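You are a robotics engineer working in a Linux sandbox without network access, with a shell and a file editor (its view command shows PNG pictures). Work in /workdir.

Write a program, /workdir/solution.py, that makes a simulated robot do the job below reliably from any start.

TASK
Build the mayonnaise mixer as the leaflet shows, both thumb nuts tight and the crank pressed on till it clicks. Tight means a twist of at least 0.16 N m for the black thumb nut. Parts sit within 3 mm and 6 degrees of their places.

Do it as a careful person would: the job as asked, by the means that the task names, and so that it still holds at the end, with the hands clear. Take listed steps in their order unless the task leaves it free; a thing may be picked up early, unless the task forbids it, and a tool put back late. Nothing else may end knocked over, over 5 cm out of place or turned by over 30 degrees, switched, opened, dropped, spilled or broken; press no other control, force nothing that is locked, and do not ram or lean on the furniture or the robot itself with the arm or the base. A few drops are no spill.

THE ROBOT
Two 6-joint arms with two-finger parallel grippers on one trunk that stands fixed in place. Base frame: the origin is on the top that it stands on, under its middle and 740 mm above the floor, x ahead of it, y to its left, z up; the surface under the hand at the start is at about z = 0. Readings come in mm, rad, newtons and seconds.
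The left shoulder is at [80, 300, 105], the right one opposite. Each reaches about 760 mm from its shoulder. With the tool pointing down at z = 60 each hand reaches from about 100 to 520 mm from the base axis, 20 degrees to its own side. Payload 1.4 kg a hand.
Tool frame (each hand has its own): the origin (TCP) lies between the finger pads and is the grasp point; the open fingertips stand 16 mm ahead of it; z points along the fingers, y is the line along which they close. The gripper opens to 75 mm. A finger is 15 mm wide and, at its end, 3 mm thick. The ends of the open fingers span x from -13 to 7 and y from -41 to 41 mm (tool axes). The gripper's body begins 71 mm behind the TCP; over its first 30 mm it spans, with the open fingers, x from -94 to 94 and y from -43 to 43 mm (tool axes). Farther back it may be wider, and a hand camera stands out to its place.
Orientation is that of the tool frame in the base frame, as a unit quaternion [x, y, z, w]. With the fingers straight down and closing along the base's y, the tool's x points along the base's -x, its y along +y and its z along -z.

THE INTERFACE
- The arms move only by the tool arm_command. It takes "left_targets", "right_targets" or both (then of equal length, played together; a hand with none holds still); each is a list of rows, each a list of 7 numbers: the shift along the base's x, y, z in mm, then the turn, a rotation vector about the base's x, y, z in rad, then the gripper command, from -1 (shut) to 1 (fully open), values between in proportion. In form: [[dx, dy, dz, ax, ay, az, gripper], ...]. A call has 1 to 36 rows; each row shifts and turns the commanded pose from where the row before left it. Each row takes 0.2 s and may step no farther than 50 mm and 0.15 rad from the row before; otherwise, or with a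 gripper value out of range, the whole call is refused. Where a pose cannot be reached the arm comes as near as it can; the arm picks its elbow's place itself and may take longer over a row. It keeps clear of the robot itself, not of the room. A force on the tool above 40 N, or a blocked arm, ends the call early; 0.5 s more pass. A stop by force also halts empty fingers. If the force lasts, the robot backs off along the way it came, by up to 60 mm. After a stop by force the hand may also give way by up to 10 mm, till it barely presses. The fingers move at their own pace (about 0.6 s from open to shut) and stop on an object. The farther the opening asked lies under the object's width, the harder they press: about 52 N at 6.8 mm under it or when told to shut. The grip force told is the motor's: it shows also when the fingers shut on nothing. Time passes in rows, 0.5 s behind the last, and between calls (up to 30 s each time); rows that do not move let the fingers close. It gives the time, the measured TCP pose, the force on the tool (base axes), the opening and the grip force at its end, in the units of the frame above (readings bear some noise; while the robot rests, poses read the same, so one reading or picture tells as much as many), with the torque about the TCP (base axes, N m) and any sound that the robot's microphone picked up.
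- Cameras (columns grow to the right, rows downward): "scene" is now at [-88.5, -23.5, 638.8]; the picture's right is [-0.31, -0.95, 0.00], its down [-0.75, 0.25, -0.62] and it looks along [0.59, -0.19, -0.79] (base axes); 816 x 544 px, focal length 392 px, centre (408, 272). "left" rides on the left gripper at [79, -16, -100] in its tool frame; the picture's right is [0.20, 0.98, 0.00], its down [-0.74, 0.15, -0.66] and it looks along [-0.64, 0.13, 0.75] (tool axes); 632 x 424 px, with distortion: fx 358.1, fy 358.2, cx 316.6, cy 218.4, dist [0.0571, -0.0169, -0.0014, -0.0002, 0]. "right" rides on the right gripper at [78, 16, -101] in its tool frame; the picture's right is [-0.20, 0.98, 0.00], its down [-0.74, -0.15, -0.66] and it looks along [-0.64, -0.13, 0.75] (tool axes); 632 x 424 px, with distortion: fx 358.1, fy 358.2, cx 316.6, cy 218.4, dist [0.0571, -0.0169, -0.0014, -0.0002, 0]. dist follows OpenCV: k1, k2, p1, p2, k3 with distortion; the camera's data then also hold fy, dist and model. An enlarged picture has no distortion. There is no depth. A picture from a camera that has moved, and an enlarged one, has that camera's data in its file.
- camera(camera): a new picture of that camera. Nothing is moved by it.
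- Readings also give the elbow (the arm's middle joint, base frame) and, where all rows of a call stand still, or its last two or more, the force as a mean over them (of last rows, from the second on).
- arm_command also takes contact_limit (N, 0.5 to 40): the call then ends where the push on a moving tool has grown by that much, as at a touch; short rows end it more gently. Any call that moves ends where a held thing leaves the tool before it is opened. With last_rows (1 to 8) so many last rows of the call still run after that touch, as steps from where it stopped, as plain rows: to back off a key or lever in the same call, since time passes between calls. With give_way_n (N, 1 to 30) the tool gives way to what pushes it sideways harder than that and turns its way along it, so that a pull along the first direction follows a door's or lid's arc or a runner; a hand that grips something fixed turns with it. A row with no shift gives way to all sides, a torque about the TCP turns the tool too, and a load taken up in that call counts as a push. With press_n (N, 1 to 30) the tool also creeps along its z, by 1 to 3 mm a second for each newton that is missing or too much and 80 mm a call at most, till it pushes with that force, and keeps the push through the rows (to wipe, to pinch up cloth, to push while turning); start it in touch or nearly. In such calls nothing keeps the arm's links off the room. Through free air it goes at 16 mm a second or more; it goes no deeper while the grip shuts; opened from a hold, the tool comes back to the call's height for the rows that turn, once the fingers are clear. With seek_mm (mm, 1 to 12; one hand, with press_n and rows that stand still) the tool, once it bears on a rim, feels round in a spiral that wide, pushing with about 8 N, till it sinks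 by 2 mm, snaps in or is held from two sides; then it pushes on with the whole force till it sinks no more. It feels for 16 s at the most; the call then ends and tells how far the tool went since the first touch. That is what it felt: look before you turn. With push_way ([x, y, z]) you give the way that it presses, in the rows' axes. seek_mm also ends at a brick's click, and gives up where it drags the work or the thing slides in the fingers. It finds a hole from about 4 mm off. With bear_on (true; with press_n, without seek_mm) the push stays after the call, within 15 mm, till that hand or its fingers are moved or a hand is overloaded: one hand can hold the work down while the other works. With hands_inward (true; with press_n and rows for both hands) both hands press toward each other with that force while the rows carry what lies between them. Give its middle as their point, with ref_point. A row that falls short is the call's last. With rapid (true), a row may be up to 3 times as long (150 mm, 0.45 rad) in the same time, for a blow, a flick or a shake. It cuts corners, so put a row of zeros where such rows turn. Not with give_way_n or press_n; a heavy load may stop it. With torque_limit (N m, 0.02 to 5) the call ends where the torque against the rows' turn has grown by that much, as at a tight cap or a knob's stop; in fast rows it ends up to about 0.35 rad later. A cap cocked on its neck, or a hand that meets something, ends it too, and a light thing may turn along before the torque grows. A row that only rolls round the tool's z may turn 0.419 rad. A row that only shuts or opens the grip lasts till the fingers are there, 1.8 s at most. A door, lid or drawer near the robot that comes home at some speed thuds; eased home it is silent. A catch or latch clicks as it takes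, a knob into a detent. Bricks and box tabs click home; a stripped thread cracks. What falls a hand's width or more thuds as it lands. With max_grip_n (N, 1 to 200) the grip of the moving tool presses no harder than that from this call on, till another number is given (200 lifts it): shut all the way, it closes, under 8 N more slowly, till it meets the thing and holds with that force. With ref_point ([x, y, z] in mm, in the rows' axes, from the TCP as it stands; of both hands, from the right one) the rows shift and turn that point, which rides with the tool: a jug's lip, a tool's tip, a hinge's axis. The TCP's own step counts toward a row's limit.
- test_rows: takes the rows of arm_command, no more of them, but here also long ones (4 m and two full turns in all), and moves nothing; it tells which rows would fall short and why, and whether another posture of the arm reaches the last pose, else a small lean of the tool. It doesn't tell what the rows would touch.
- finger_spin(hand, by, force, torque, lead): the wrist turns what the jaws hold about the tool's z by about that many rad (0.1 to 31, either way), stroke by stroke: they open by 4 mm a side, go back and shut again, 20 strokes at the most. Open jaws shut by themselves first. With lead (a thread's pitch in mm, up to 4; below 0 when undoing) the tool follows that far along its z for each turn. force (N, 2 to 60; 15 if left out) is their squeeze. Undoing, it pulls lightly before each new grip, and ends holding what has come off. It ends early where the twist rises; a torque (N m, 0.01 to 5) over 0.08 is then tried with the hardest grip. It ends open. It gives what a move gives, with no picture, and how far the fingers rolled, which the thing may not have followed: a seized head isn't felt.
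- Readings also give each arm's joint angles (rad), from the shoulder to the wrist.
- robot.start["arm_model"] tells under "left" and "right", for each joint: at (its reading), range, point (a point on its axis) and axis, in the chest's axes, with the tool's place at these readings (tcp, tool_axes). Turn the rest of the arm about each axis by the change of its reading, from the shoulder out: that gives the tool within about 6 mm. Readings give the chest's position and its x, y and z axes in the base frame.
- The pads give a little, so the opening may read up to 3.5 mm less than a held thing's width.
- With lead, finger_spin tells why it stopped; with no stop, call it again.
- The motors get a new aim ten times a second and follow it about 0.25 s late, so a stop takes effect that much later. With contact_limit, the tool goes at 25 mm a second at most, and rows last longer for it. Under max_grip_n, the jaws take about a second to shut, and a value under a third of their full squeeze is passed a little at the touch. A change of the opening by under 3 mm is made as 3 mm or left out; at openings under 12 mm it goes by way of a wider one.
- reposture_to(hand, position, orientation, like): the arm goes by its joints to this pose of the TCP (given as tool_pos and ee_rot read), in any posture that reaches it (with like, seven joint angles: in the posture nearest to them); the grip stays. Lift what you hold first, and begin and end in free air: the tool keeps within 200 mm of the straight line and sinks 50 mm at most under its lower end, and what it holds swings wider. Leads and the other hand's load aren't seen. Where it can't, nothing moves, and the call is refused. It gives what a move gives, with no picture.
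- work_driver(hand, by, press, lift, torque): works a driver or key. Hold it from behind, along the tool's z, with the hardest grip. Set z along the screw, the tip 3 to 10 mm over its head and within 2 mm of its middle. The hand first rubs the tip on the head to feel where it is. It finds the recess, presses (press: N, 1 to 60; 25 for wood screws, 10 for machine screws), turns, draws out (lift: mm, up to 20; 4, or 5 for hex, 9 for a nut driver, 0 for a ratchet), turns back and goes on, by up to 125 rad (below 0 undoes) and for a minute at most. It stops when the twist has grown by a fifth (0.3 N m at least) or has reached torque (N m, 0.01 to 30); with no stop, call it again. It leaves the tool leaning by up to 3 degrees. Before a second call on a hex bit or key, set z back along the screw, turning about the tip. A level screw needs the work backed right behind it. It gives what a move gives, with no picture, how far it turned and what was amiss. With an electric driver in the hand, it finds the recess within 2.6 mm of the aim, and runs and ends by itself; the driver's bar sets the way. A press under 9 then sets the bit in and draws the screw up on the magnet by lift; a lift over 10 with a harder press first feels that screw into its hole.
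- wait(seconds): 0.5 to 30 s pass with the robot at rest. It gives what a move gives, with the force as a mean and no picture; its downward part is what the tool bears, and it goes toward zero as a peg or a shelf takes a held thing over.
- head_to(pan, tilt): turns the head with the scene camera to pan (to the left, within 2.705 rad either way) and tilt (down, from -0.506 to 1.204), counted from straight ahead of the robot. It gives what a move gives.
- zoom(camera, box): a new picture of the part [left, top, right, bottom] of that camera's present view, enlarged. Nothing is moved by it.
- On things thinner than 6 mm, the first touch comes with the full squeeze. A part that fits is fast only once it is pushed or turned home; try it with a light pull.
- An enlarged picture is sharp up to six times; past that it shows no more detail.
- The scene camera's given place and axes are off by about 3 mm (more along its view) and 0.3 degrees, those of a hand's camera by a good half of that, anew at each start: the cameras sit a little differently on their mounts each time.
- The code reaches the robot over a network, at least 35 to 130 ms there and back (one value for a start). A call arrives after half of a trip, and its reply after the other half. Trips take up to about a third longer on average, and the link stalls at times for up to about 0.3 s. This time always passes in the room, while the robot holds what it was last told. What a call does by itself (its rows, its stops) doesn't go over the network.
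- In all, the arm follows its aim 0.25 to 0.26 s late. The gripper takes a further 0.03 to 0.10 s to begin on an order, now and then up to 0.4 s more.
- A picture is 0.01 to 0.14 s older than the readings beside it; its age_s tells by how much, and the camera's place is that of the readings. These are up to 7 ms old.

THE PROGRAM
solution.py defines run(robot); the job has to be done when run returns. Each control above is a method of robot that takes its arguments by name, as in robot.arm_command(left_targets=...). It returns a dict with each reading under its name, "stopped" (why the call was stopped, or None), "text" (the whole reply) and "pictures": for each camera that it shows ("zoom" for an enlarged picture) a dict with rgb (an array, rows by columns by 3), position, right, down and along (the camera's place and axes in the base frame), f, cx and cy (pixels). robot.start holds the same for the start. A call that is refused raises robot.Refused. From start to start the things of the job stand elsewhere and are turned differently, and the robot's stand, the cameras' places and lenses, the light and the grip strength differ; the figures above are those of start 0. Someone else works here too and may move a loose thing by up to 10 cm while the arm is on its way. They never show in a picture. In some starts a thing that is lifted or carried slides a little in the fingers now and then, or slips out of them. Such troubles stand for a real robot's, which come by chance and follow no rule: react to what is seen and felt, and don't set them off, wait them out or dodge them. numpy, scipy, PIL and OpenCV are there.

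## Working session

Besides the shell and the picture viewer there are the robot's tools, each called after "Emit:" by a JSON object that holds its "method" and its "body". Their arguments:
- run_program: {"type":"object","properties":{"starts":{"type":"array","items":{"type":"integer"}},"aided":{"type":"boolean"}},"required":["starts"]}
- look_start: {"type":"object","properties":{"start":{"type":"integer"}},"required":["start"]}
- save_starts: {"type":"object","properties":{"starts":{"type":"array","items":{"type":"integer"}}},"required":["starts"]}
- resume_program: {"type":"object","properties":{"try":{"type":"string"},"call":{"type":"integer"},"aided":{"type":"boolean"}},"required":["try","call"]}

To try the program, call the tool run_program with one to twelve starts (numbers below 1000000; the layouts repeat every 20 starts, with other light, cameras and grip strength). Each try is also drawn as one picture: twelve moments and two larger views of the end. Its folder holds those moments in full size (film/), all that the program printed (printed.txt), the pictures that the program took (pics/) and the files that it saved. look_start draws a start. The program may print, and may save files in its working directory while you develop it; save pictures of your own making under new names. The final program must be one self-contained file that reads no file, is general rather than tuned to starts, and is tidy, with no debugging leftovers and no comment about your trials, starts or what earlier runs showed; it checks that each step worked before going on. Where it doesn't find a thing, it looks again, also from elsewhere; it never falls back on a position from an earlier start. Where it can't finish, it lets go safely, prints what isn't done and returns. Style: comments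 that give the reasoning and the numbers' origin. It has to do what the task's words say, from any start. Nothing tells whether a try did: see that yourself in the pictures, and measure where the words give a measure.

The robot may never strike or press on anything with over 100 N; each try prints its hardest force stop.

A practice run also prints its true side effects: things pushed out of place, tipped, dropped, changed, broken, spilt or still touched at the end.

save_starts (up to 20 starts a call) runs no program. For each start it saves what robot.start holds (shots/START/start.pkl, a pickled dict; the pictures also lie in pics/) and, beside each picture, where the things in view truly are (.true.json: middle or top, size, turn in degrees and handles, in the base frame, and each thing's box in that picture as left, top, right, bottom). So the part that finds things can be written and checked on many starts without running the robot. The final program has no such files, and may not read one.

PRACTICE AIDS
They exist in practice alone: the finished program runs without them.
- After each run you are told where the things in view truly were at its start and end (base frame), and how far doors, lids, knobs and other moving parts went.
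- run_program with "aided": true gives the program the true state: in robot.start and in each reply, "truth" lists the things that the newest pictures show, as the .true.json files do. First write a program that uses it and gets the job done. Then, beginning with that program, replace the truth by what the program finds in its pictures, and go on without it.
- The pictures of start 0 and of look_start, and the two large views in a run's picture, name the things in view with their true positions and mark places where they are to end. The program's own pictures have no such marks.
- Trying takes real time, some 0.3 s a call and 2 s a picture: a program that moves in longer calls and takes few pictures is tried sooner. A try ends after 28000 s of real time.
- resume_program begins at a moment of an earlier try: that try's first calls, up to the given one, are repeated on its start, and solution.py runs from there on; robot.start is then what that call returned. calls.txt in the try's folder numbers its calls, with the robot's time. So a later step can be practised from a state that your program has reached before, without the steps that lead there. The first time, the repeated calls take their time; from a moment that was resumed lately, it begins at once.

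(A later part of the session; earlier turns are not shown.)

Emit:
{"method": "run_program", "body": {"starts": [429,430,431,433,436,442,443]}}

```text
start 429: the program ran to its end; ended at 2266 s after 922 calls; force stops 0; side effects: none; picture: runs/038_start429/film.png
truly, at the start (base frame, mm): mixer jar middle [426.0, 17.0, 65.0], turned -178.0 degrees; mixer bridge middle [449.0, -245.0, 26.0], turned -90.0 degrees; wire beater middle [352.0, -98.0, 76.0], turned 11.0 degrees; wire beater middle [276.0, -13.0, 76.0], turned 168.0 degrees; small gear middle [202.0, -473.0, 19.0], turned 102.0 degrees; large gear middle [300.0, -440.0, 41.0], turned -90.0 degrees; gear strap middle [375.0, -245.0, 23.0], turned -90.0 degrees; oil funnel middle [454.0, -394.0, 49.0], turned 174.0 degrees; drip pin middle [450.0, -480.0, 50.0], turned -90.0 degrees; black thumb nut middle [236.0, -555.0, 20.0], turned -126.0 degrees; black thumb nut middle [379.0, -551.0, 20.0], turned 162.0 degrees; mixer crank middle [382.0, -476.0, 23.0], turned 37.0 degrees; red napkin middle [431.0, 226.0, 18.0], its own corners [[449.0, 219.0, 8.0], [483.0, 145.0, 10.0], [409.0, 111.0, 1.0], [329.0, 328.0, 1.0]], 33% lying open; yellow t-shirt middle [291.0, -732.0, 32.0], its own corners (two of the hem, then the upper outer ends) [[295.0, -811.0, 1.0], [287.0, -739.0, 1.0], [389.0, -683.0, 1.0], [214.0, -787.0, 1.0]], the middle of its top edge [313.0, -648.0, 5.0], 21% lying open; blue peg tin middle [220.0, 290.0, 15.0], turned -90.0 degrees; clothes peg middle [210.0, 195.0, 6.0], turned -90.0 degrees
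truly, at the end (base frame, mm): mixer jar middle [256.0, -235.0, 79.0], turned 140.0 degrees; mixer bridge middle [244.0, -255.0, 154.0], turned -90.0 degrees; wire beater middle [255.0, -216.0, 104.0], turned 30.0 degrees; small gear middle [124.0, -452.0, 7.0], turned -134.0 degrees; wire beater middle [256.0, -254.0, 104.0], turned 144.0 degrees; small gear middle [255.0, -216.0, 159.0], turned -158.0 degrees; large gear middle [300.0, -440.0, 41.0], turned -90.0 degrees; gear strap middle [375.0, -245.0, 23.0], turned -90.0 degrees; oil funnel middle [454.0, -394.0, 49.0], turned 174.0 degrees; drip pin middle [450.0, -480.0, 50.0], turned -90.0 degrees; black thumb nut middle [236.0, -555.0, 20.0], turned -126.0 degrees; black thumb nut middle [379.0, -551.0, 20.0], turned 162.0 degrees; mixer crank middle [382.0, -476.0, 23.0], turned 37.0 degrees; red napkin middle [431.0, 226.0, 18.0], its own corners [[449.0, 219.0, 8.0], [483.0, 145.0, 10.0], [409.0, 111.0, 1.0], [329.0, 328.0, 1.0]], 33% lying open; blue peg tin middle [220.0, 290.0, 15.0], turned -90.0 degrees; clothes peg middle [210.0, 195.0, 6.0], turned -90.0 degrees
jar: the right arm was stopped: stopped in row 26 (right hand): the held thing left the tool; the commanded pose is now the measured one
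right small gear: the right small gear isn't to be found
right small gear: the right small gear isn't to be found
right small gear: the right small gear isn't to be found
right small gear: the right small gear isn't to be found
right small gear: the right small gear isn't to be found
right small gear: the right small gear isn't to be found
right small gear: the right small gear isn't to be found
right small gear: the right small gear isn't to be found
Stopping: the right small gear can't be built in
Not built in: right small gear, large gear, strap, left thumb nut, right thumb nut, crank, funnel, drip pin.

start 430: the program ran to its end; ended at 1432 s after 883 calls; force stops 0; side effects: none; picture: runs/038_start430/film.png
truly, at the start (base frame, mm): mixer jar middle [463.0, 20.0, 65.0], turned 169.0 degrees; mixer bridge middle [499.0, -245.0, 26.0], turned -90.0 degrees; wire beater middle [290.0, 40.0, 76.0], turned -90.0 degrees; small gear middle [185.0, -385.0, 7.0], turned 114.0 degrees; wire beater middle [350.0, -54.0, 76.0], turned 84.0 degrees; small gear middle [204.0, -464.0, 7.0], turned -48.0 degrees; large gear middle [350.0, -440.0, 41.0], turned -90.0 degrees; gear strap middle [425.0, -245.0, 23.0], turned -90.0 degrees; oil funnel middle [468.0, -400.0, 49.0], turned -136.0 degrees; drip pin middle [500.0, -480.0, 50.0], turned -90.0 degrees; black thumb nut middle [270.0, -555.0, 20.0], turned -90.0 degrees; black thumb nut middle [529.0, -554.0, 20.0], turned -36.0 degrees; mixer crank middle [430.0, -539.0, 23.0], turned -106.0 degrees; red napkin middle [481.0, 226.0, 18.0], its own corners [[499.0, 219.0, 8.0], [533.0, 145.0, 10.0], [459.0, 111.0, 1.0], [379.0, 328.0, 1.0]], 33% lying open; blue peg tin middle [270.0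, 290.0, 15.0], turned -90.0 degrees; clothes peg middle [260.0, 195.0, 6.0], turned -90.0 degrees
truly, at the end (base frame, mm): mixer jar middle [306.0, -235.0, 79.0], turned 158.0 degrees; mixer bridge middle [295.0, -255.0, 154.0], turned -90.0 degrees; wire beater middle [306.0, -253.0, 104.0], turned -135.0 degrees; small gear middle [305.0, -217.0, 159.0], turned -160.0 degrees; wire beater middle [305.0, -216.0, 104.0], turned 62.0 degrees; small gear middle [306.0, -253.0, 159.0], turned 22.0 degrees; large gear middle [305.0, -303.0, 180.0], turned -53.0 degrees; gear strap middle [306.0, -254.0, 171.0], turned -90.0 degrees; oil funnel middle [268.0, -235.0, 178.0], turned -136.0 degrees; drip pin middle [266.0, -236.0, 203.0], turned -60.0 degrees; black thumb nut middle [305.0, -350.0, 182.0], turned 103.0 degrees; black thumb nut middle [305.0, -160.0, 182.0], turned 156.0 degrees; mixer crank middle [305.0, -322.0, 215.0], turned -90.0 degrees; red napkin middle [481.0, 226.0, 18.0], its own corners [[499.0, 219.0, 8.0], [533.0, 145.0, 10.0], [459.0, 111.0, 1.0], [379.0, 328.0, 1.0]], 33% lying open; blue peg tin middle [270.0, 290.0, 15.0], turned -90.0 degrees; clothes peg middle [260.0, 195.0, 6.0], turned -90.0 degrees
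The left thumb nut took a twist of 0.38 N m.
The right thumb nut took a twist of 0.34 N m.
The mixer is built.

start 431: the program ran to its end; ended at 1604 s after 888 calls; force stops 0; side effects: none; picture: runs/038_start431/film.png
truly, at the start (base frame, mm): mixer jar middle [417.0, 19.0, 65.0], turned -33.0 degrees; mixer bridge middle [499.0, -245.0, 26.0], turned -90.0 degrees; wire beater middle [290.0, 40.0, 76.0], turned -90.0 degrees; small gear middle [318.0, -601.0, 16.0], turned 47.0 degrees; wire beater middle [471.0, -101.0, 76.0], turned -115.0 degrees; small gear middle [194.0, -407.0, 7.0], turned 60.0 degrees; large gear middle [336.0, -421.0, 41.0], turned 169.0 degrees; gear strap middle [425.0, -245.0, 23.0], turned -90.0 degrees; oil funnel middle [332.0, -518.0, 49.0], turned 11.0 degrees; drip pin middle [500.0, -480.0, 50.0], turned -90.0 degrees; black thumb nut middle [250.0, -563.0, 20.0], turned 17.0 degrees; black thumb nut middle [442.0, -532.0, 20.0], turned 53.0 degrees; mixer crank middle [420.0, -450.0, 23.0], turned 93.0 degrees; red napkin middle [481.0, 226.0, 18.0], its own corners [[499.0, 219.0, 8.0], [533.0, 145.0, 10.0], [459.0, 111.0, 1.0], [379.0, 328.0, 1.0]], 33% lying open; blue peg tin middle [270.0, 290.0, 15.0], turned -90.0 degrees; clothes peg middle [260.0, 195.0, 6.0], turned -90.0 degrees
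truly, at the end (base frame, mm): mixer jar middle [306.0, -235.0, 79.0], turned -70.0 degrees; mixer bridge middle [294.0, -255.0, 154.0], turned -90.0 degrees; wire beater middle [306.0, -216.0, 104.0], turned -136.0 degrees; small gear middle [306.0, -254.0, 159.0], turned 124.0 degrees; wire beater middle [306.0, -254.0, 104.0], turned -110.0 degrees; small gear middle [305.0, -216.0, 159.0], turned 158.0 degrees; large gear middle [305.0, -303.0, 180.0], turned 154.0 degrees; gear strap middle [305.0, -254.0, 171.0], turned -90.0 degrees; oil funnel middle [268.0, -235.0, 178.0], turned 70.0 degrees; drip pin middle [266.0, -236.0, 203.0], turned -61.0 degrees; black thumb nut middle [305.0, -350.0, 182.0], turned -141.0 degrees; black thumb nut middle [305.0, -160.0, 182.0], turned -87.0 degrees; mixer crank middle [304.0, -321.0, 215.0], turned -91.0 degrees; red napkin middle [481.0, 226.0, 18.0], its own corners [[499.0, 219.0, 8.0], [533.0, 145.0, 10.0], [459.0, 111.0, 1.0], [379.0, 328.0, 1.0]], 33% lying open; blue peg tin middle [270.0, 290.0, 15.0], turned -90.0 degrees; clothes peg middle [260.0, 195.0, 6.0], turned -90.0 degrees
The left thumb nut took a twist of 0.35 N m.
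The right thumb nut took a twist of 0.32 N m.
The mixer is built.

start 433: the program ran to its end; ended at 1415 s after 835 calls; force stops 0; side effects: none; picture: runs/038_start433/film.png
truly, at the start (base frame, mm): mixer jar middle [455.0, 0.0, 65.0], turned -90.0 degrees; mixer bridge middle [499.0, -245.0, 26.0], turned -90.0 degrees; wire beater middle [345.0, 54.0, 76.0], turned 28.0 degrees; small gear middle [174.0, -436.0, 7.0], turned 37.0 degrees; wire beater middle [354.0, -20.0, 76.0], turned 153.0 degrees; small gear middle [257.0, -464.0, 19.0], turned 4.0 degrees; large gear middle [348.0, -499.0, 41.0], turned 89.0 degrees; gear strap middle [425.0, -245.0, 23.0], turned -90.0 degrees; oil funnel middle [470.0, -543.0, 49.0], turned 53.0 degrees; drip pin middle [500.0, -480.0, 50.0], turned -90.0 degrees; black thumb nut middle [270.0, -555.0, 20.0], turned -90.0 degrees; black thumb nut middle [475.0, -386.0, 20.0], turned -27.0 degrees; mixer crank middle [438.0, -450.0, 23.0], turned -109.0 degrees; red napkin middle [481.0, 226.0, 18.0], its own corners [[499.0, 219.0, 8.0], [533.0, 145.0, 10.0], [459.0, 111.0, 1.0], [379.0, 328.0, 1.0]], 33% lying open; blue peg tin middle [270.0, 290.0, 15.0], turned -90.0 degrees; clothes peg middle [260.0, 195.0, 6.0], turned -90.0 degrees
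truly, at the end (base frame, mm): mixer jar middle [307.0, -235.0, 79.0], turned -93.0 degrees; mixer bridge middle [294.0, -255.0, 154.0], turned -90.0 degrees; wire beater middle [305.0, -216.0, 104.0], turned 0.0 degrees; small gear middle [305.0, -215.0, 159.0], turned 129.0 degrees; wire beater middle [305.0, -254.0, 104.0], turned 118.0 degrees; small gear middle [305.0, -254.0, 159.0], turned 52.0 degrees; large gear middle [305.0, -303.0, 180.0], turned 116.0 degrees; gear strap middle [306.0, -254.0, 171.0], turned -90.0 degrees; oil funnel middle [267.0, -234.0, 178.0], turned 98.0 degrees; drip pin middle [267.0, -234.0, 203.0], turned -60.0 degrees; black thumb nut middle [305.0, -350.0, 182.0], turned 102.0 degrees; black thumb nut middle [305.0, -160.0, 182.0], turned 155.0 degrees; mixer crank middle [304.0, -321.0, 215.0], turned -91.0 degrees; red napkin middle [481.0, 226.0, 18.0], its own corners [[499.0, 219.0, 8.0], [533.0, 145.0, 10.0], [459.0, 111.0, 1.0], [379.0, 328.0, 1.0]], 33% lying open; blue peg tin middle [270.0, 290.0, 15.0], turned -90.0 degrees; clothes peg middle [260.0, 195.0, 6.0], turned -90.0 degrees
The left thumb nut took a twist of 0.32 N m.
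The right thumb nut took a twist of 0.41 N m.
The mixer is built.

start 436: the program ran to its end; ended at 1740 s after 991 calls; force stops 0; side effects: none; picture: runs/038_start436/film.png
truly, at the start (base frame, mm): mixer jar middle [412.0, 11.0, 65.0], turned 147.0 degrees; mixer bridge middle [499.0, -245.0, 26.0], turned -90.0 degrees; wire beater middle [290.0, 40.0, 76.0], turned -90.0 degrees; small gear middle [179.0, -409.0, 7.0], turned 122.0 degrees; wire beater middle [290.0, -40.0, 76.0], turned -90.0 degrees; small gear middle [250.0, -450.0, 19.0], turned -47.0 degrees; large gear middle [346.0, -469.0, 41.0], turned -94.0 degrees; gear strap middle [425.0, -245.0, 23.0], turned -90.0 degrees; oil funnel middle [455.0, -543.0, 49.0], turned 169.0 degrees; drip pin middle [500.0, -480.0, 50.0], turned -90.0 degrees; black thumb nut middle [256.0, -606.0, 11.0], turned 80.0 degrees; black thumb nut middle [352.0, -534.0, 20.0], turned 152.0 degrees; mixer crank middle [503.0, -406.0, 23.0], turned 52.0 degrees; red napkin middle [481.0, 226.0, 18.0], its own corners [[499.0, 219.0, 8.0], [533.0, 145.0, 10.0], [459.0, 111.0, 1.0], [379.0, 328.0, 1.0]], 33% lying open; blue peg tin middle [270.0, 290.0, 15.0], turned -90.0 degrees; yellow t-shirt middle [341.0, -732.0, 32.0], its own corners (two of the hem, then the upper outer ends) [[345.0, -811.0, 1.0], [337.0, -739.0, 1.0], [439.0, -683.0, 1.0], [264.0, -787.0, 1.0]], the middle of its top edge [363.0, -648.0, 5.0], 21% lying open
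truly, at the end (base frame, mm): mixer jar middle [305.0, -234.0, 79.0], turned 129.0 degrees; mixer bridge middle [294.0, -255.0, 154.0], turned -90.0 degrees; wire beater middle [305.0, -254.0, 104.0], turned -135.0 degrees; small gear middle [305.0, -217.0, 159.0], turned -145.0 degrees; wire beater middle [305.0, -217.0, 104.0], turned -118.0 degrees; small gear middle [305.0, -254.0, 159.0], turned 13.0 degrees; large gear middle [305.0, -303.0, 180.0], turned -72.0 degrees; gear strap middle [306.0, -256.0, 171.0], turned -90.0 degrees; oil funnel middle [267.0, -235.0, 178.0], turned -147.0 degrees; drip pin middle [268.0, -236.0, 203.0], turned -59.0 degrees; black thumb nut middle [305.0, -350.0, 182.0], turned -63.0 degrees; black thumb nut middle [305.0, -160.0, 182.0], turned 12.0 degrees; mixer crank middle [305.0, -322.0, 215.0], turned -90.0 degrees; red napkin middle [481.0, 226.0, 18.0], its own corners [[499.0, 219.0, 8.0], [533.0, 145.0, 10.0], [459.0, 111.0, 1.0], [379.0, 328.0, 1.0]], 33% lying open; blue peg tin middle [270.0, 290.0, 15.0], turned -90.0 degrees; clothes peg middle [260.0, 195.0, 6.0], turned -90.0 degrees
jar: the right arm was stopped: stopped in row 7 (right hand): the held thing left the tool; the commanded pose is now the measured one
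The left thumb nut took a twist of 0.32 N m.
The right thumb nut took a twist of 0.39 N m.
crank: the crank isn't where it was
The mixer is built.

start 442: the program ran to its end; ended at 1731 s after 983 calls; force stops 0; side effects: none; picture: runs/038_start442/film.png
truly, at the start (base frame, mm): mixer jar middle [469.0, 35.0, 65.0], turned -115.0 degrees; mixer bridge middle [499.0, -245.0, 26.0], turned -90.0 degrees; wire beater middle [340.0, 35.0, 76.0], turned -121.0 degrees; small gear middle [325.0, -603.0, 15.0], turned 173.0 degrees; wire beater middle [290.0, -40.0, 76.0], turned -90.0 degrees; small gear middle [198.0, -398.0, 7.0], turned 87.0 degrees; large gear middle [356.0, -462.0, 41.0], turned 8.0 degrees; gear strap middle [425.0, -245.0, 23.0], turned -90.0 degrees; oil funnel middle [446.0, -539.0, 49.0], turned 19.0 degrees; drip pin middle [500.0, -480.0, 50.0], turned -90.0 degrees; black thumb nut middle [277.0, -500.0, 20.0], turned -96.0 degrees; black thumb nut middle [423.0, -398.0, 20.0], turned 106.0 degrees; mixer crank middle [488.0, -416.0, 23.0], turned 53.0 degrees; red napkin middle [481.0, 226.0, 18.0], its own corners [[499.0, 219.0, 8.0], [533.0, 145.0, 10.0], [459.0, 111.0, 1.0], [379.0, 328.0, 1.0]], 33% lying open; blue peg tin middle [270.0, 290.0, 15.0], turned -90.0 degrees; clothes peg middle [260.0, 195.0, 6.0], turned -90.0 degrees
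truly, at the end (base frame, mm): mixer jar middle [306.0, -235.0, 79.0], turned -126.0 degrees; mixer bridge middle [295.0, -256.0, 154.0], turned -90.0 degrees; wire beater middle [306.0, -217.0, 104.0], turned -150.0 degrees; small gear middle [306.0, -255.0, 159.0], turned -108.0 degrees; wire beater middle [305.0, -255.0, 104.0], turned -120.0 degrees; small gear middle [306.0, -217.0, 159.0], turned 171.0 degrees; large gear middle [305.0, -303.0, 180.0], turned 45.0 degrees; gear strap middle [306.0, -256.0, 171.0], turned -90.0 degrees; oil funnel middle [268.0, -236.0, 178.0], turned 61.0 degrees; drip pin middle [268.0, -236.0, 203.0], turned -60.0 degrees; black thumb nut middle [305.0, -350.0, 182.0], turned 94.0 degrees; black thumb nut middle [305.0, -160.0, 182.0], turned -76.0 degrees; mixer crank middle [305.0, -322.0, 215.0], turned -91.0 degrees; red napkin middle [481.0, 226.0, 18.0], its own corners [[499.0, 219.0, 8.0], [533.0, 145.0, 10.0], [459.0, 111.0, 1.0], [379.0, 328.0, 1.0]], 33% lying open; blue peg tin middle [270.0, 290.0, 15.0], turned -90.0 degrees; clothes peg middle [260.0, 195.0, 6.0], turned -90.0 degrees
The left thumb nut took a twist of 0.32 N m.
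The right thumb nut took a twist of 0.43 N m.
The mixer is built.

start 443: the program ran to its end; ended at 1349 s after 807 calls; force stops 0; side effects: none; picture: runs/038_start443/film.png
truly, at the start (base frame, mm): mixer jar middle [424.0, 21.0, 65.0], turned -70.0 degrees; mixer bridge middle [499.0, -245.0, 26.0], turned -90.0 degrees; wire beater middle [290.0, 40.0, 76.0], turned -90.0 degrees; small gear middle [193.0, -406.0, 7.0], turned -84.0 degrees; wire beater middle [485.0, -96.0, 76.0], turned 31.0 degrees; small gear middle [271.0, -445.0, 19.0], turned 40.0 degrees; large gear middle [497.0, -410.0, 41.0], turned 131.0 degrees; gear strap middle [425.0, -245.0, 23.0], turned -90.0 degrees; oil funnel middle [435.0, -518.0, 49.0], turned 32.0 degrees; drip pin middle [500.0, -480.0, 50.0], turned -90.0 degrees; black thumb nut middle [207.0, -458.0, 8.0], turned -129.0 degrees; black thumb nut middle [410.0, -451.0, 20.0], turned 111.0 degrees; mixer crank middle [339.0, -489.0, 23.0], turned -76.0 degrees; red napkin middle [481.0, 226.0, 18.0], its own corners [[499.0, 219.0, 8.0], [533.0, 145.0, 10.0], [459.0, 111.0, 1.0], [379.0, 328.0, 1.0]], 33% lying open; blue peg tin middle [270.0, 290.0, 15.0], turned -90.0 degrees; clothes peg middle [260.0, 195.0, 6.0], turned -90.0 degrees
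truly, at the end (base frame, mm): mixer jar middle [306.0, -235.0, 79.0], turned -73.0 degrees; mixer bridge middle [294.0, -256.0, 154.0], turned -90.0 degrees; wire beater middle [305.0, -254.0, 104.0], turned -134.0 degrees; small gear middle [305.0, -217.0, 159.0], turned 14.0 degrees; wire beater middle [305.0, -217.0, 104.0], turned 30.0 degrees; small gear middle [304.0, -255.0, 159.0], turned 98.0 degrees; large gear middle [304.0, -303.0, 180.0], turned 152.0 degrees; gear strap middle [305.0, -254.0, 171.0], turned -90.0 degrees; oil funnel middle [267.0, -236.0, 178.0], turned 77.0 degrees; drip pin middle [267.0, -236.0, 203.0], turned -60.0 degrees; black thumb nut middle [305.0, -350.0, 182.0], turned 38.0 degrees; black thumb nut middle [305.0, -160.0, 182.0], turned -61.0 degrees; mixer crank middle [304.0, -322.0, 215.0], turned -91.0 degrees; red napkin middle [481.0, 226.0, 18.0], its own corners [[499.0, 219.0, 8.0], [533.0, 145.0, 10.0], [459.0, 111.0, 1.0], [379.0, 328.0, 1.0]], 33% lying open; blue peg tin middle [270.0, 290.0, 15.0], turned -90.0 degrees; clothes peg middle [260.0, 195.0, 6.0], turned -90.0 degrees
The left thumb nut took a twist of 0.44 N m.
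The right thumb nut took a twist of 0.30 N m.
The mixer is built.
```

```bash
cd /workdir; ls runs/038_start429 runs/038_start429/pics | head -40; ls runs/038_start429/pics | wc -l; grep -n "head_to" runs/038_start429/calls.txt | head -40; sed -n 1,228p dev/p7_bench.py
```

```text
runs/038_start429:
calls.txt
film
film.png
pics
printed.txt
solution.py

runs/038_start429/pics:
000_left.json
000_left.png
000_right.json
000_right.png
000_scene.json
000_scene.png
004_scene.json
004_scene.png
005_zoom.json
005_zoom.png
006_zoom.json
006_zoom.png
007_zoom.json
007_zoom.png
008_zoom.json
008_zoom.png
009_zoom.json
009_zoom.png
010_zoom.json
010_zoom.png
011_zoom.json
011_zoom.png
012_zoom.json
012_zoom.png
013_zoom.json
013_zoom.png
014_zoom.json
014_zoom.png
015_zoom.json
015_zoom.png
016_zoom.json
1090
2:2 8.2 s head_to
from p6_find import *  #DEV


# ------------------------------------------------------------------ what is known of the work place

FLAT = loose(8, 0.01, z=0.01, yaw=3)            # for a thing that lies flat, and may have slid


def due(body, count):
    """How many of so many edge points a picture shows of the body, as a rule."""
    return count * (body.kind.plain if isinstance(body, Part) else PLAIN)


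def share(views):
    """How much these views show of what they should; a few points alone count for little."""
    return sum(found for _, found, _ in views) / (sum(due(body, count) for body, _, count in views) + 3)


class Bench:
    """The things on the table, the arms and the cameras, each where it was last seen to be."""

    def __init__(self, robot):
        self.robot = robot
        self.arm, self.watcher = Arm(robot, "right"), Arm(robot, "left")
        self.head = Body("scene camera", T=camera_pose(robot.start["pictures"]["scene"]))
        self.board = Body("board", Shape(4, 0.3).slab(*BOARD_HALF, BOARD_TOP, 5))
        self.rack, self.rests, self.room = (Body(name, shape, parent=self.board) for name, shape in (
            ("rack", rack_shape()), ("strap's rests", rests_shape()), ("room", room_shape())))
        self.leaflet = Body("leaflet", leaflet_shape())
        self.stand = Body("stand", stand_shape())
        self.foot = Body("stand's foot", Shape(2, 0.4).slab(120, 62, FOOT_TOP, 2), parent=self.stand)
        self.parts = parts_in_order(self.stand)
        self.fixtures, self.views, self.rng = [], [], np.random.default_rng(0)
        self.cameras = {"scene": self.head, "right": self.arm.camera, "left": self.watcher.camera}
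        self.lenses = {name: (data["f"], np.array([data["cx"], data["cy"]]), np.array(data["rgb"].shape[1::-1]))
                       for name, data in robot.start["pictures"].items()}

    def things(self):
        return self.fixtures + [part for part in self.parts if part.known]

    def built(self):
        return [body for body in self.things() if body.rides_on(self.stand)]

    def blockers(self):
        return self.things() + [self.arm.bulk, self.watcher.bulk]

    def over_board(self, points, border=0):
        return (abs(apply(inv(self.board.T), points)[..., :2]) < BOARD_HALF - border).all(-1)

    def picture(self, name):
        return Picture(self.robot.camera(camera=name)["pictures"][name], self.cameras[name])

    def enlarged(self, name, points, pixel):
        """One picture of all that lies between these points, with pixels of about that size (mm)."""
        f, centre, size = self.lenses[name]
        seen = apply(inv(self.cameras[name].T), points)
        uv = (centre + f * seen[:, :2] / np.maximum(seen[:, 2:], 50)).clip(0, size)
        tile = size / np.clip(np.median(seen[:, 2]) / f / pixel, 1.01, 6)
        middle, half = (uv.max(0) + uv.min(0)) / 2, ((uv.max(0) - uv.min(0) - tile) / 2).clip(0)
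        columns, rows = (np.linspace(m - h, m + h, int(np.ceil(2 * h / (t - 3))) + 1).clip(t / 2, s - t / 2)
                         for m, h, t, s in zip(middle, half, tile, size))
        tiles = [self.robot.zoom(camera=name, box=np.r_[at - tile / 2, at + tile / 2].tolist())["pictures"]["zoom"]
                 for at in np.array(list(itertools.product(columns, rows)))]
        return Picture(paste(tiles), self.cameras[name])

    def fit_best(self, pictures, bodies, judged, free, tries):
        """Fit in each of the ways given, as (reach, {frame: pose to begin from}), till the judged
        bodies show as plainly as they should. Keeps the best fit and returns how plain they are in it."""
        before = {frame: frame.local for frame in free}
        results = [(0, before, [])]
        for reach, starts in tries:
            for frame in free:
                frame.local = before[frame]
            for frame, T in starts.items():
                frame.T = T
            views = fit(pictures, bodies, free, self.blockers(), reach, before)
            verdicts = [view for view in views if view[0] in judged]
            results.append((share(verdicts), {frame: frame.local for frame in free}, views))
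            # Where one of several cameras disagrees, the fit is off along the others' line of sight.
            agreed = len(pictures) == 1 or all(found > 0.6 * due(body, count) - 5 for body, found, count in verdicts)
            if share(verdicts) > 0.85 and agreed:
                break
        score, poses, self.views = max(results, key=by_score)
        if len(results) > 2: print('      tries', [round(float(r[0]), 2) for r in results[1:]])  #DEV
        for frame in free:
            frame.local = poses[frame]
        if len(results) > 2: print('      tries', [round(float(r[0]), 2) for r in results[1:]])  #DEV
        return score

    def seen(self, body, unseen=0):
        """How plainly the body, with all that rides on it, showed in the last fit; unseen if it was hardly in view."""
        views = [view for view in self.views if view[0].rides_on(body)]
        return share(views) if sum(count for _, _, count in views) > 25 else unseen

    def in_view(self, picture):
        return [body for body in self.things() if len(body.shape.edges(1e3 * X))
                and picture.shows(middle_of(body), -body.shape.radius / max(picture.pixel(middle_of(body)), 0.05))]

    def place_camera(self, arm, picture, subjects=()):
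        """Find from its camera's picture where the hand truly is. Returns how sure that is.
        Subjects are no firm landmarks. What the picture can't tell is taken from the readings' lasting
        error and not from the last picture, so that no mistake is handed on and piles up."""
        bodies = [body for body in self.in_view(picture) if body is not arm.held]
        if not bodies:
            return 0
        last, doubt = arm.tool.T, arm.doubt()
        arm.tool.T = arm.expected()
        free = {arm.tool: doubt, **{body: subjects[body] for body in subjects if body in bodies}}

        def tries():
            yield 10, {arm.tool: last}
            for T in aim_camera(picture, arm.tool, bodies, self.blockers(), doubt + loose(3, 0.7)):
                yield 10, {arm.tool: T}

        return self.fit_best([picture], bodies, bodies, free, tries())

    def look(self, subjects=(), point=None, guess=None):
        """Measure where the hand is, and the subjects: a dict of bodies and how far each may be off.
        With a point, the two far cameras look there as well. They stand at right angles, so that
        each sees the way that the other can't. guess: where else the subjects may well be."""
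        arm, pictures = self.arm, [self.picture("right")]
        before = arm.tool.T  #DEV
        free = {arm.tool: loose(1.5, 0.4), self.stand: loose(0.3, 0.02, z=0.02, yaw=0.1)}
        if point is not None:
            self.watcher.take(arm.reply)        # soft joints creep at rest, by some degrees in ten minutes
            pictures += [self.enlarged(name, point[None], 0.3) for name in ("scene", "left")]
            free.update({self.head: loose(0.2, 0.02), self.watcher.tool: loose(0.5, 0.08)})
            wb = self.watcher.tool.T  #DEV
        laid = {body: body.local for body in subjects}
        sure = self.place_camera(arm, pictures[0], subjects)
        if sure < 0.5:                          # such a fit tells nothing about the subjects
            for body, local in laid.items():
                body.local = local
        bodies = list(dict.fromkeys(body for picture in pictures for body in self.in_view(picture)))
        free.update({body: loose(0.5, 0.2, z=0.1, yaw=1) for body in bodies if body in self.parts and not body.parent})
        free.update(subjects)
        # A fit can lock on the wrong tooth or rim, so one that is poor is begun anew from other likely poses.
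        rng = np.random.default_rng(0)
        others = [(14, {body: moved(body.T, rng.multivariate_normal(np.zeros(6), free[body])) for body in subjects})
                  for _ in range(8 if subjects else 0)]
        tries = [(6, {}), *[(8, guess)] * bool(guess), (14, {}), (30, {}), *others]
        self.fit_best(pictures, bodies, list(subjects) or bodies, free, tries)
        if point is not None and self.seen(self.stand, unseen=1) < 0.7:        # it may have been nudged
            built = [body for body in bodies if body.rides_on(self.stand)]
            free.update({self.stand: FLAT, arm.tool: loose(5, 1)})
            self.fit_best(pictures, bodies, built, free, [(14, {}), (30, {})])
        if point is not None:
            print('      watcher', (apply(self.watcher.tool.T @ inv(wb), point) - point).round(1))  #DEV
            self.watcher.learn_offset()
        if sure > 0.5:
            arm.learn_offset()
        else:
            arm.place_tool()
        n = record(" ".join(b.name for b in subjects), pictures, self.things(), self.blockers())  #DEV
        d = step_to(before, arm.tool.T); print(f'    look {n} sure {sure:.2f} hand', d[:3].round(1), 'offset', np.degrees(arm.offset).round(1), {b.name: round(float(self.seen(b, -1)), 2) for b in [*subjects, self.stand]})  #DEV

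    def grey(self, picture):
        """The board's colour in this picture, by which the light's cast is told."""
        points = apply(self.board.T, [(x, y, BOARD_TOP) for x in range(-150, 151, 10) for y in range(-330, 331, 10)])
        points = points[picture.shows(points)]
        points = points[~hidden(points, picture.camera.T[:3, 3], self.blockers())]
        if not len(points):
            return np.median(picture.log[::9, ::9], (0, 1))
        return np.median(picture.sample(picture.log, picture.project(points)), 0)

    def lay(self, part, eye):
        """Slide a loose part along its line of sight till it rests on what is under it."""
        leaning = part.kind.leans and 0.3 < abs(part.T[2, 2]) < 0.97
        levels = {self.foot: BOARD_TOP + FOOT_TOP, self.rests: REST_TOP, self.board: BOARD_TOP, None: 0}
        for bearer, level in levels.items():
            ray = middle_of(part) - eye
            part.T = pose(ray * (level - lowest(part.shape, part.T)) / ray[2]) @ part.T
            # Only a long part reaches from one rest to the other; the others bear what has its middle on them.
            if bearer is self.rests:
                borne = part.shape.radius > 70 and overlap(Body("", part.shape, pose(-2 * Z) @ part.T), bearer) > 1
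            else:
                under = [[*middle_of(part)[:2], level - 5]]
                borne = bearer and bearer.shape.distance(apply(inv(bearer.T), under))[0] < 0
            if borne and not leaning:
                break

    def find_stand(self, search):
        both = stand_shape().slab(120, 62, FOOT_TOP, 2)
        found = [search.shifted(both, pose((x, y, BOARD_TOP), rot(Z * yaw)), 70, 3.5)
                 for x in (220, 340, 460) for y in (-430, -310, -190, -70) for yaw in deg(np.arange(-120, -59, 4))]
        return max(found, key=by_score)[1]

    def find_fixtures(self, picture):
        """Find the stand, and from it the board under it and the leaflet behind it."""
        search = Search(picture, [self.arm.bulk])
        self.stand.T = self.find_stand(search)
        fit([picture], [self.stand, self.foot], {self.stand: FLAT}, [self.stand, self.foot], 24)
        # The board's middle lies some 80 mm behind the stand, and the leaflet leans back at its far edge.
        for body, start in ((self.board, pose((0, 80, -BOARD_TOP), rot(Z * np.pi / 2))),
                            (self.leaflet, pose((0, 257, 4 - BOARD_TOP), rot(Z * np.pi / 2) @ rot(Y * 0.509)))):
            found = [search.shifted(body.shape, self.stand.T @ moved(start, np.r_[dx, dy, 0, Z * yaw]), 25, 2.5)
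                     for dx in (-80, -40, 0, 40, 80) for dy in (-40, 0, 40) for yaw in deg(np.arange(-6, 6.1, 1.5))]
            body.T = max(found, key=by_score)[1]
            fit([picture], [body], {body: FLAT}, [self.stand, self.foot, self.arm.bulk], 24)
        bodies = [self.stand, self.foot, self.board, self.rack, self.leaflet]
        # The table is level and the sizes are known, which tells the camera's height and tilt.
        free = {self.stand: FLAT, self.board: FLAT, self.leaflet: loose(5, 1.5),
                self.head: loose(0.01, 0.3, z=6, yaw=0.01)}
        for reach in (32, 10):
            views = fit([picture], bodies, free, bodies + [self.arm.bulk], reach)
        print({b.name: round(f / n, 2) for b, f, n in views})  #DEV
        if share([view for view in views if view[0] is self.stand]) > SURE:
            self.fixtures = bodies + [self.rests, self.room]

    def check_fixtures(self, picture):
        """The board and the stand are loose, too."""
        bodies = [self.board, self.rack]
        self.fit_best([picture], bodies, bodies, {self.board: FLAT}, [(6, {}), (24, {})])

        def tries():
            yield from ((6, {}), (24, {}))
            yield 24, {self.stand: self.find_stand(Search(picture, [self.arm.bulk]))}

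        if self.fit_best([picture], self.built(), self.built(), {self.stand: 100 * FLAT}, tries()) < 0.6:
            raise Upset("the stand isn't to be seen")

    def check_parts(self, picture):
        """Forget the places of the loose parts that this picture would show there, but doesn't."""
        for part in self.parts:
            if part.known and not part.done and len(visible_edges(part, picture, self.blockers())) \
                    > 0.6 * len(visible_edges(part, picture, [], border=-np.inf)):
                free = {part: doubt_at_rest(part)}
                part.known = self.fit_best([picture], [part], [part], free, [(6, {}), (16, {})]) > 0.6
```

```bash
cd /workdir; sed -n 1,260p dev/p9_job.py
```

```text
from p8_plan import *  #DEV


# ------------------------------------------------------------------ the job

PARK = np.array([-2.4, 0.35, 1.15, 1.45, np.pi / 2, 0])     # the right arm, out of the scene camera's view
WATCH = np.array([0.11, 0.09, 1.12, 1.36, 2.57, 1.91])      # the left camera looks at the stand from its side
HEAD_TURNS = ((-0.45, 0.85), (-0.25, 0.75), (-0.65, 0.95))  # the first has the board in the picture's middle
TRIES = 8                                                   # for each part
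PITCH = 1.0                                                 # mm that a nut sinks in a turn
NUT_OPENING = KINDS["nut"].holds[0][3] + 2 * SIDE_GAP
# The pads slip on a nut's ribs at 0.02 N m for each N of grip, which caps the twist at about 0.6 N m.
NUT_GRIP = 30
TIGHT = 0.28                                                # N m: the 0.16 asked for, and 0.12 for the reading's error
# What the scene camera searches: the board with a hand's width round it, and the leaflet.
WORK_PLACE = np.array([(x, y, 0) for x in (110, 580) for y in (-720, 140)]
                      + [(x, y, 150) for x in (230, 560) for y in (-500, 100)]
                      + [(710, y, 270) for y in (-470, -40)], float)


class Job(Bench):
    """The right hand builds. The left one only holds its camera, as the parts lie beyond its reach."""

    # ---- getting about

    def travel(self, goal, opening=None, arm=None):
        """Go to that posture, and have the fingers that far open there; on the way they stay narrow."""
        arm = arm or self.arm
        if opening is not None and opening < arm.asked:
            arm.open_to(opening)
        arm.follow(eased(route(self, arm, goal)))
        if opening is not None and opening > arm.asked:
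            arm.open_to(opening)

    def trim(self, body, goal, tolerance, point=np.zeros(3), yaw=False):
        """Take out what that point of the hand or its load is off to the side, with the wrist alone."""
        for _ in range(6):
            here = apply(body.T, point)
            miss, turned = apply(goal, point) - here, step_to(body.T, goal)[5] if yaw else None
            print('      trim', miss.round(1), np.degrees(step_to(body.T, goal)[3:]).round(1))  #DEV
            step = 0.8 * self.arm.wrist_step(here, miss, turned)
            if max(norm(miss[:2]), 100 * abs(turned or 0)) < tolerance or abs(step).max() < FINEST:
                break
            self.arm.follow([self.arm.q + step], learn=0.3)

    def bring(self, body, goal, tolerance=2.0, point=np.zeros(3), yaw=False):
        """Bring the hand or its load to that pose, through free air."""
        arm = self.arm
        in_hand = inv(arm.tool.T) @ body.T
        goal = arm.forward(arm.posture(goal @ inv(in_hand))) @ in_hand
        # Friction alone makes it miss by up to 15 mm at first, and by 8 mm once its lag has been learnt.
        for allowed in (22, 12, 12, 12):
            miss = step_to(body.T, goal)
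            print('      bring', miss[:3].round(1), np.degrees(miss[3:]).round(1))  #DEV
            if norm(miss[:2]) < 2.5 and abs(miss[2]) < max(tolerance, 1.5) and norm(miss[3:]) < deg(1.5):
                break
            arm.follow(arm.line(goal @ inv(in_hand)))
            if norm(step_to(body.T, goal)[:3]) > allowed:
                raise Upset("something is in the hand's way")
        self.trim(body, goal, tolerance, point, yaw)

    # ---- getting ready

    def fit_camera_to_fingers(self):
        """The camera sits a little differently each time; the open fingers in its picture tell how."""
        arm = self.arm
        fingers = [Body("finger", finger_outline(side), pose(Y * side * arm.opening / 2), arm.tool) for side in (1, -1)]
        before = arm.camera.local  #DEV
        picture = Picture(self.robot.start["pictures"]["right"], arm.camera)
        fit([picture], fingers, {arm.camera: loose(1.7, 0.17)}, [], 12)
        print('camera', step_to(before, arm.camera.local).round(3))  #DEV

    def get_ready(self):
        arm, watcher = self.arm, self.watcher
        self.fit_camera_to_fingers()
        arm.follow(eased([arm.q, PARK]))
        for pan, tilt in HEAD_TURNS:
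            self.robot.head_to(pan=pan, tilt=tilt)
            self.head.T = camera_pose(self.robot.camera(camera="scene")["pictures"]["scene"])
            picture = self.enlarged("scene", WORK_PLACE, 0.5)
            self.find_fixtures(picture)
            if self.fixtures:
                break
        else:
            raise Upset("the stand isn't to be seen")
        self.find_parts(picture)
        record("survey", [picture], self.things(), self.blockers())  #DEV
        pictures = [picture]
        # Till its camera has placed it, a hand may be 25 mm off, so the first look is from high up.
        overview = pose(self.stand.T[:3, 3] + [-40, -215, 225], rot(Z * -0.7) @ rot(-Y * 0.35) @ rot(Z * 1.6) @ DOWN)
        for hand, posture, opening in ((watcher, WATCH, SHUT), (arm, arm.posture(overview), FULL_OPENING)):
            for swivel in (0, 0.1, -0.1):
                self.travel(posture + swivel * np.eye(6)[0], opening, hand)
                picture = self.picture(hand.side)
                if self.place_camera(hand, picture) > 0.5:
                    break
            else:
                raise Upset(f"the {hand.side} hand's camera doesn't show the work place")
            pictures.append(picture)
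            print(hand.side, self.seen(self.stand), np.degrees(hand.inverse(hand.tool.T) - hand.read).round(1))  #DEV
        # Seen from three sides, things are placed better than from one.
        free = {part: doubt_at_rest(part) for part in self.parts if part.known}
        free.update({self.head: loose(1, 0.1), watcher.tool: loose(4, 0.5), arm.tool: loose(4, 0.5)})
        free.update({self.leaflet: loose(3, 1), self.stand: loose(1, 0.01, z=0.01, yaw=0.5),
                     self.board: loose(1, 0.01, z=0.01, yaw=0.5)})
        fit(pictures, self.things(), free, self.blockers(), 8)
        record("three views", pictures, self.things(), self.blockers())  #DEV
        for hand in (watcher, arm):
            hand.learn_offset()
        print('offset', np.degrees(arm.offset).round(1))  #DEV

    # ---- finding things again

    def take_stock(self, wanted):
        """With the arm out of the way, see where everything is now."""
        self.travel(PARK)
        picture = self.enlarged("scene", WORK_PLACE, 0.5)
        self.check_fixtures(picture)
        self.check_parts(picture)
        lost = not wanted.known
        self.find_parts(picture)
        record("stock", [picture], self.things(), self.blockers())  #DEV
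        if lost:
            self.hunt(wanted, picture)

    def hunt(self, part, picture):
        """Look for the part with the two far cameras, and then with the hand's: where a picture
        suggests it, else near where it last was and where the scene camera can't see."""
        last, part.known = middle_of(part), False
        hunt = Hunt(self, part, [part.T, part.place @ up(part.kind.catch)])       # it may have dropped into its seat
        hunt.add(picture)
        self.watcher.take(self.arm.reply)
        if self.place_camera(self.watcher, self.picture("left")) > 0.5:
            hunt.add(self.enlarged("left", WORK_PLACE, 0.5))
            record("search left", [hunt.searches[-1].picture], self.things(), self.blockers())  #DEV
        spots = apply(self.board.T, list(itertools.product((-150, 0, 150), (-340, -170, 0, 170, 340), [BOARD_TOP])))
        covered = hidden(spots, self.head.T[:3, 3], self.blockers())
        spots = sorted(zip(norm(spots - last, axis=1) - 200 * covered, spots), key=by_score)
        for _ in range(len(spots) + 10):
            lead = hunt.lead()
            if lead is None and (hunt.found is not None or not spots):
                break
            spot, eyes = (spots.pop(0)[1], []) if lead is None else (lead, [search.eye for search in hunt.searches])
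            posture = view_of(self, spot, eyes)
            if posture is not None:
                self.travel(posture, SHUT)
                self.look()
                hunt.add(self.enlarged("right", spot + ring_of(110 + part.shape.radius, 0), 0.5))
                record("search", [hunt.searches[-1].picture], self.things(), self.blockers())  #DEV
        if hunt.found is not None:
            part.T, part.known = hunt.found, True
        print('   hunt', part.name, len(hunt.searches), part.known, middle_of(part).round(), round(np.degrees(angle(part.T[:3, 2], Z))))  #DEV

    def back_off(self):
        """Draw the fingers back, or else lift them."""
        arm = self.arm
        for goal in (arm.tool.T @ up(-AWAY), up(AWAY) @ arm.tool.T, arm.tool.T @ up(-AWAY / 2)):
            if arm.room(arm.inverse(goal)) > 0:
                return arm.follow(arm.line(goal, 5), learn=0)

    def free_hand(self):
        """After an upset: put down what the fingers still hold, if there is a place for it, and get clear."""
        arm, part = self.arm, self.arm.held
        arm.aim_here()
        arm.lags = np.array([-FRICTION, FRICTION])
        if not part:
            arm.relax(opening=arm.opening + 9)
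            self.back_off()
        elif arm.opening < max(arm.grip - 3, 1.5):      # it has slipped out
            self.let_go(part, None)
            part.known = False
        elif part.caught or part.guided:
            self.let_go(part, part.bearer)
        else:
            if part.threaded or gaps(self, arm, arm.q[None], arm.opening)[2] < 10:
                arm.lift(lift_for(self, part))
            self.sight(part, loose(4, 8))
            stop = place_aside(self, part)
            if stop is not None:
                self.set_down(part, stop)

    # ---- taking a part

    def sight(self, part, doubt, point=None, guess=None):
        """Measure the part's pose anew. Returns whether it showed."""
        subjects = {part: doubt}
        if point is not None and isinstance(part.bearer, Part):
            subjects[part.bearer] = loose(0.4, 0.5, z=0.2, yaw=2 if part.bearer.kind.spins else 0.3)
        before = part.local
        T0 = part.T  #DEV
        self.look(subjects, point, guess)
        d = step_to(T0, part.T); print('      part', d[:3].round(1), np.degrees(d[3:]).round(1), 'at', middle_of(part).round(1))  #DEV
        if self.seen(part) < 0.55:
            part.local = before
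        return self.seen(part) >= 0.55

    def see(self, part, doubt, point=None, guess=None):
        """The same, where the part has to be there; unless the mixer hides it from the one camera that looks."""
        shows = self.sight(part, doubt, point, guess)
        if not shows and (point is not None or covered(part, self.arm.camera.T[:3, 3], self.built()) < 0.5):
            part.known = part is self.arm.held
            raise Upset(f"the {part.name} isn't where it was")
        if point is not None and self.seen(self.stand, unseen=1) < 0.45:
            raise Upset("the stand isn't where it was")

    def take(self, part, grasp, width):
        arm = self.arm
        print('   grasp', grasp[:3, 3].round(), (part.T @ grasp)[:3, 2].round(2), 'q', arm.inverse(part.T @ grasp).round(2))  #DEV
        self.travel(arm.posture(part.T @ grasp @ up(-BACK)), width + 2 * SIDE_GAP)
        for back, nearer in ((BACK, 22), (22, 0)):
            self.see(part, doubt_at_rest(part))
            self.bring(arm.tool, part.T @ grasp @ up(-back), 3)
            self.bring(arm.tool, part.T @ grasp @ up(-nearer), 3 if nearer else 1.5)
        part.failed.append(arm.tool.T)
        arm.open_to(0, max_grip_n=200)
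        print('   opening', arm.opening, width, arm.reply['right_finger_force'])  #DEV
        if not -min(4.5, 0.8 * width) < arm.opening - width < 2.5:
            raise Upset(f"the fingers didn't close on the {part.name} as they should")
        height = lift_for(self, part)
        if not (part.threaded or up_on_stand(self, part)):
            part.came_from.append(part.T)
        part.attach(arm.tool)
        arm.held, arm.grip = part, arm.opening
        # The jaws have pushed it to their middle.
        part.local = pose(-Y * apply(part.local, grasp[:3, 3])[1]) @ part.local
        if not part.caught:
            arm.lift(height)
        self.see(part, loose(1.5, 3))

    # ---- putting it down

    def let_go(self, part, bearer):
        arm = self.arm
        arm.relax()
        part.attach(bearer)
        arm.held = None
        arm.open_to(arm.opening + 9)
        self.back_off()

    def set_down(self, part, stop):
        """Put the part down on the board, or back where it was."""
        arm, height = self.arm, lift_for(self, Body("", part.shape, stop))
        self.travel(arm.posture(up(height + 3) @ stop @ inv(part.local)))
        for gap in (height, 4):
            self.sight(part, loose(1.5, 2))
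            self.bring(part, up(gap) @ stop, 1.5)
        arm.follow(arm.line(up(stop[2, 3] - part.T[2, 3] - 1.5) @ arm.tool.T, 2), learn=0)
        self.let_go(part, None)
        part.T = settled(part, stop)

    # ---- putting it in its place

    def over_seat(self, part, height):
        """The pose at that height over the seat that is nearest to the part's own, and the point of
        the part that is then level with the first thing that it has to go into or over."""
        seat = part.place @ up(height)
        yaw = rotvec(inv(seat) @ part.T)[2] if part.kind.spins else 0
        tilt = min(part.kind.play, key=lambda tilt: abs(rotvec(inv(seat) @ part.T)[0] - deg(tilt)))
        return (seat @ turn(Z * yaw) @ turn(X * deg(tilt)),
                Z * np.clip(part.kind.guides[0] - height, 0, part.shape.skin[:, 2].max()))
```

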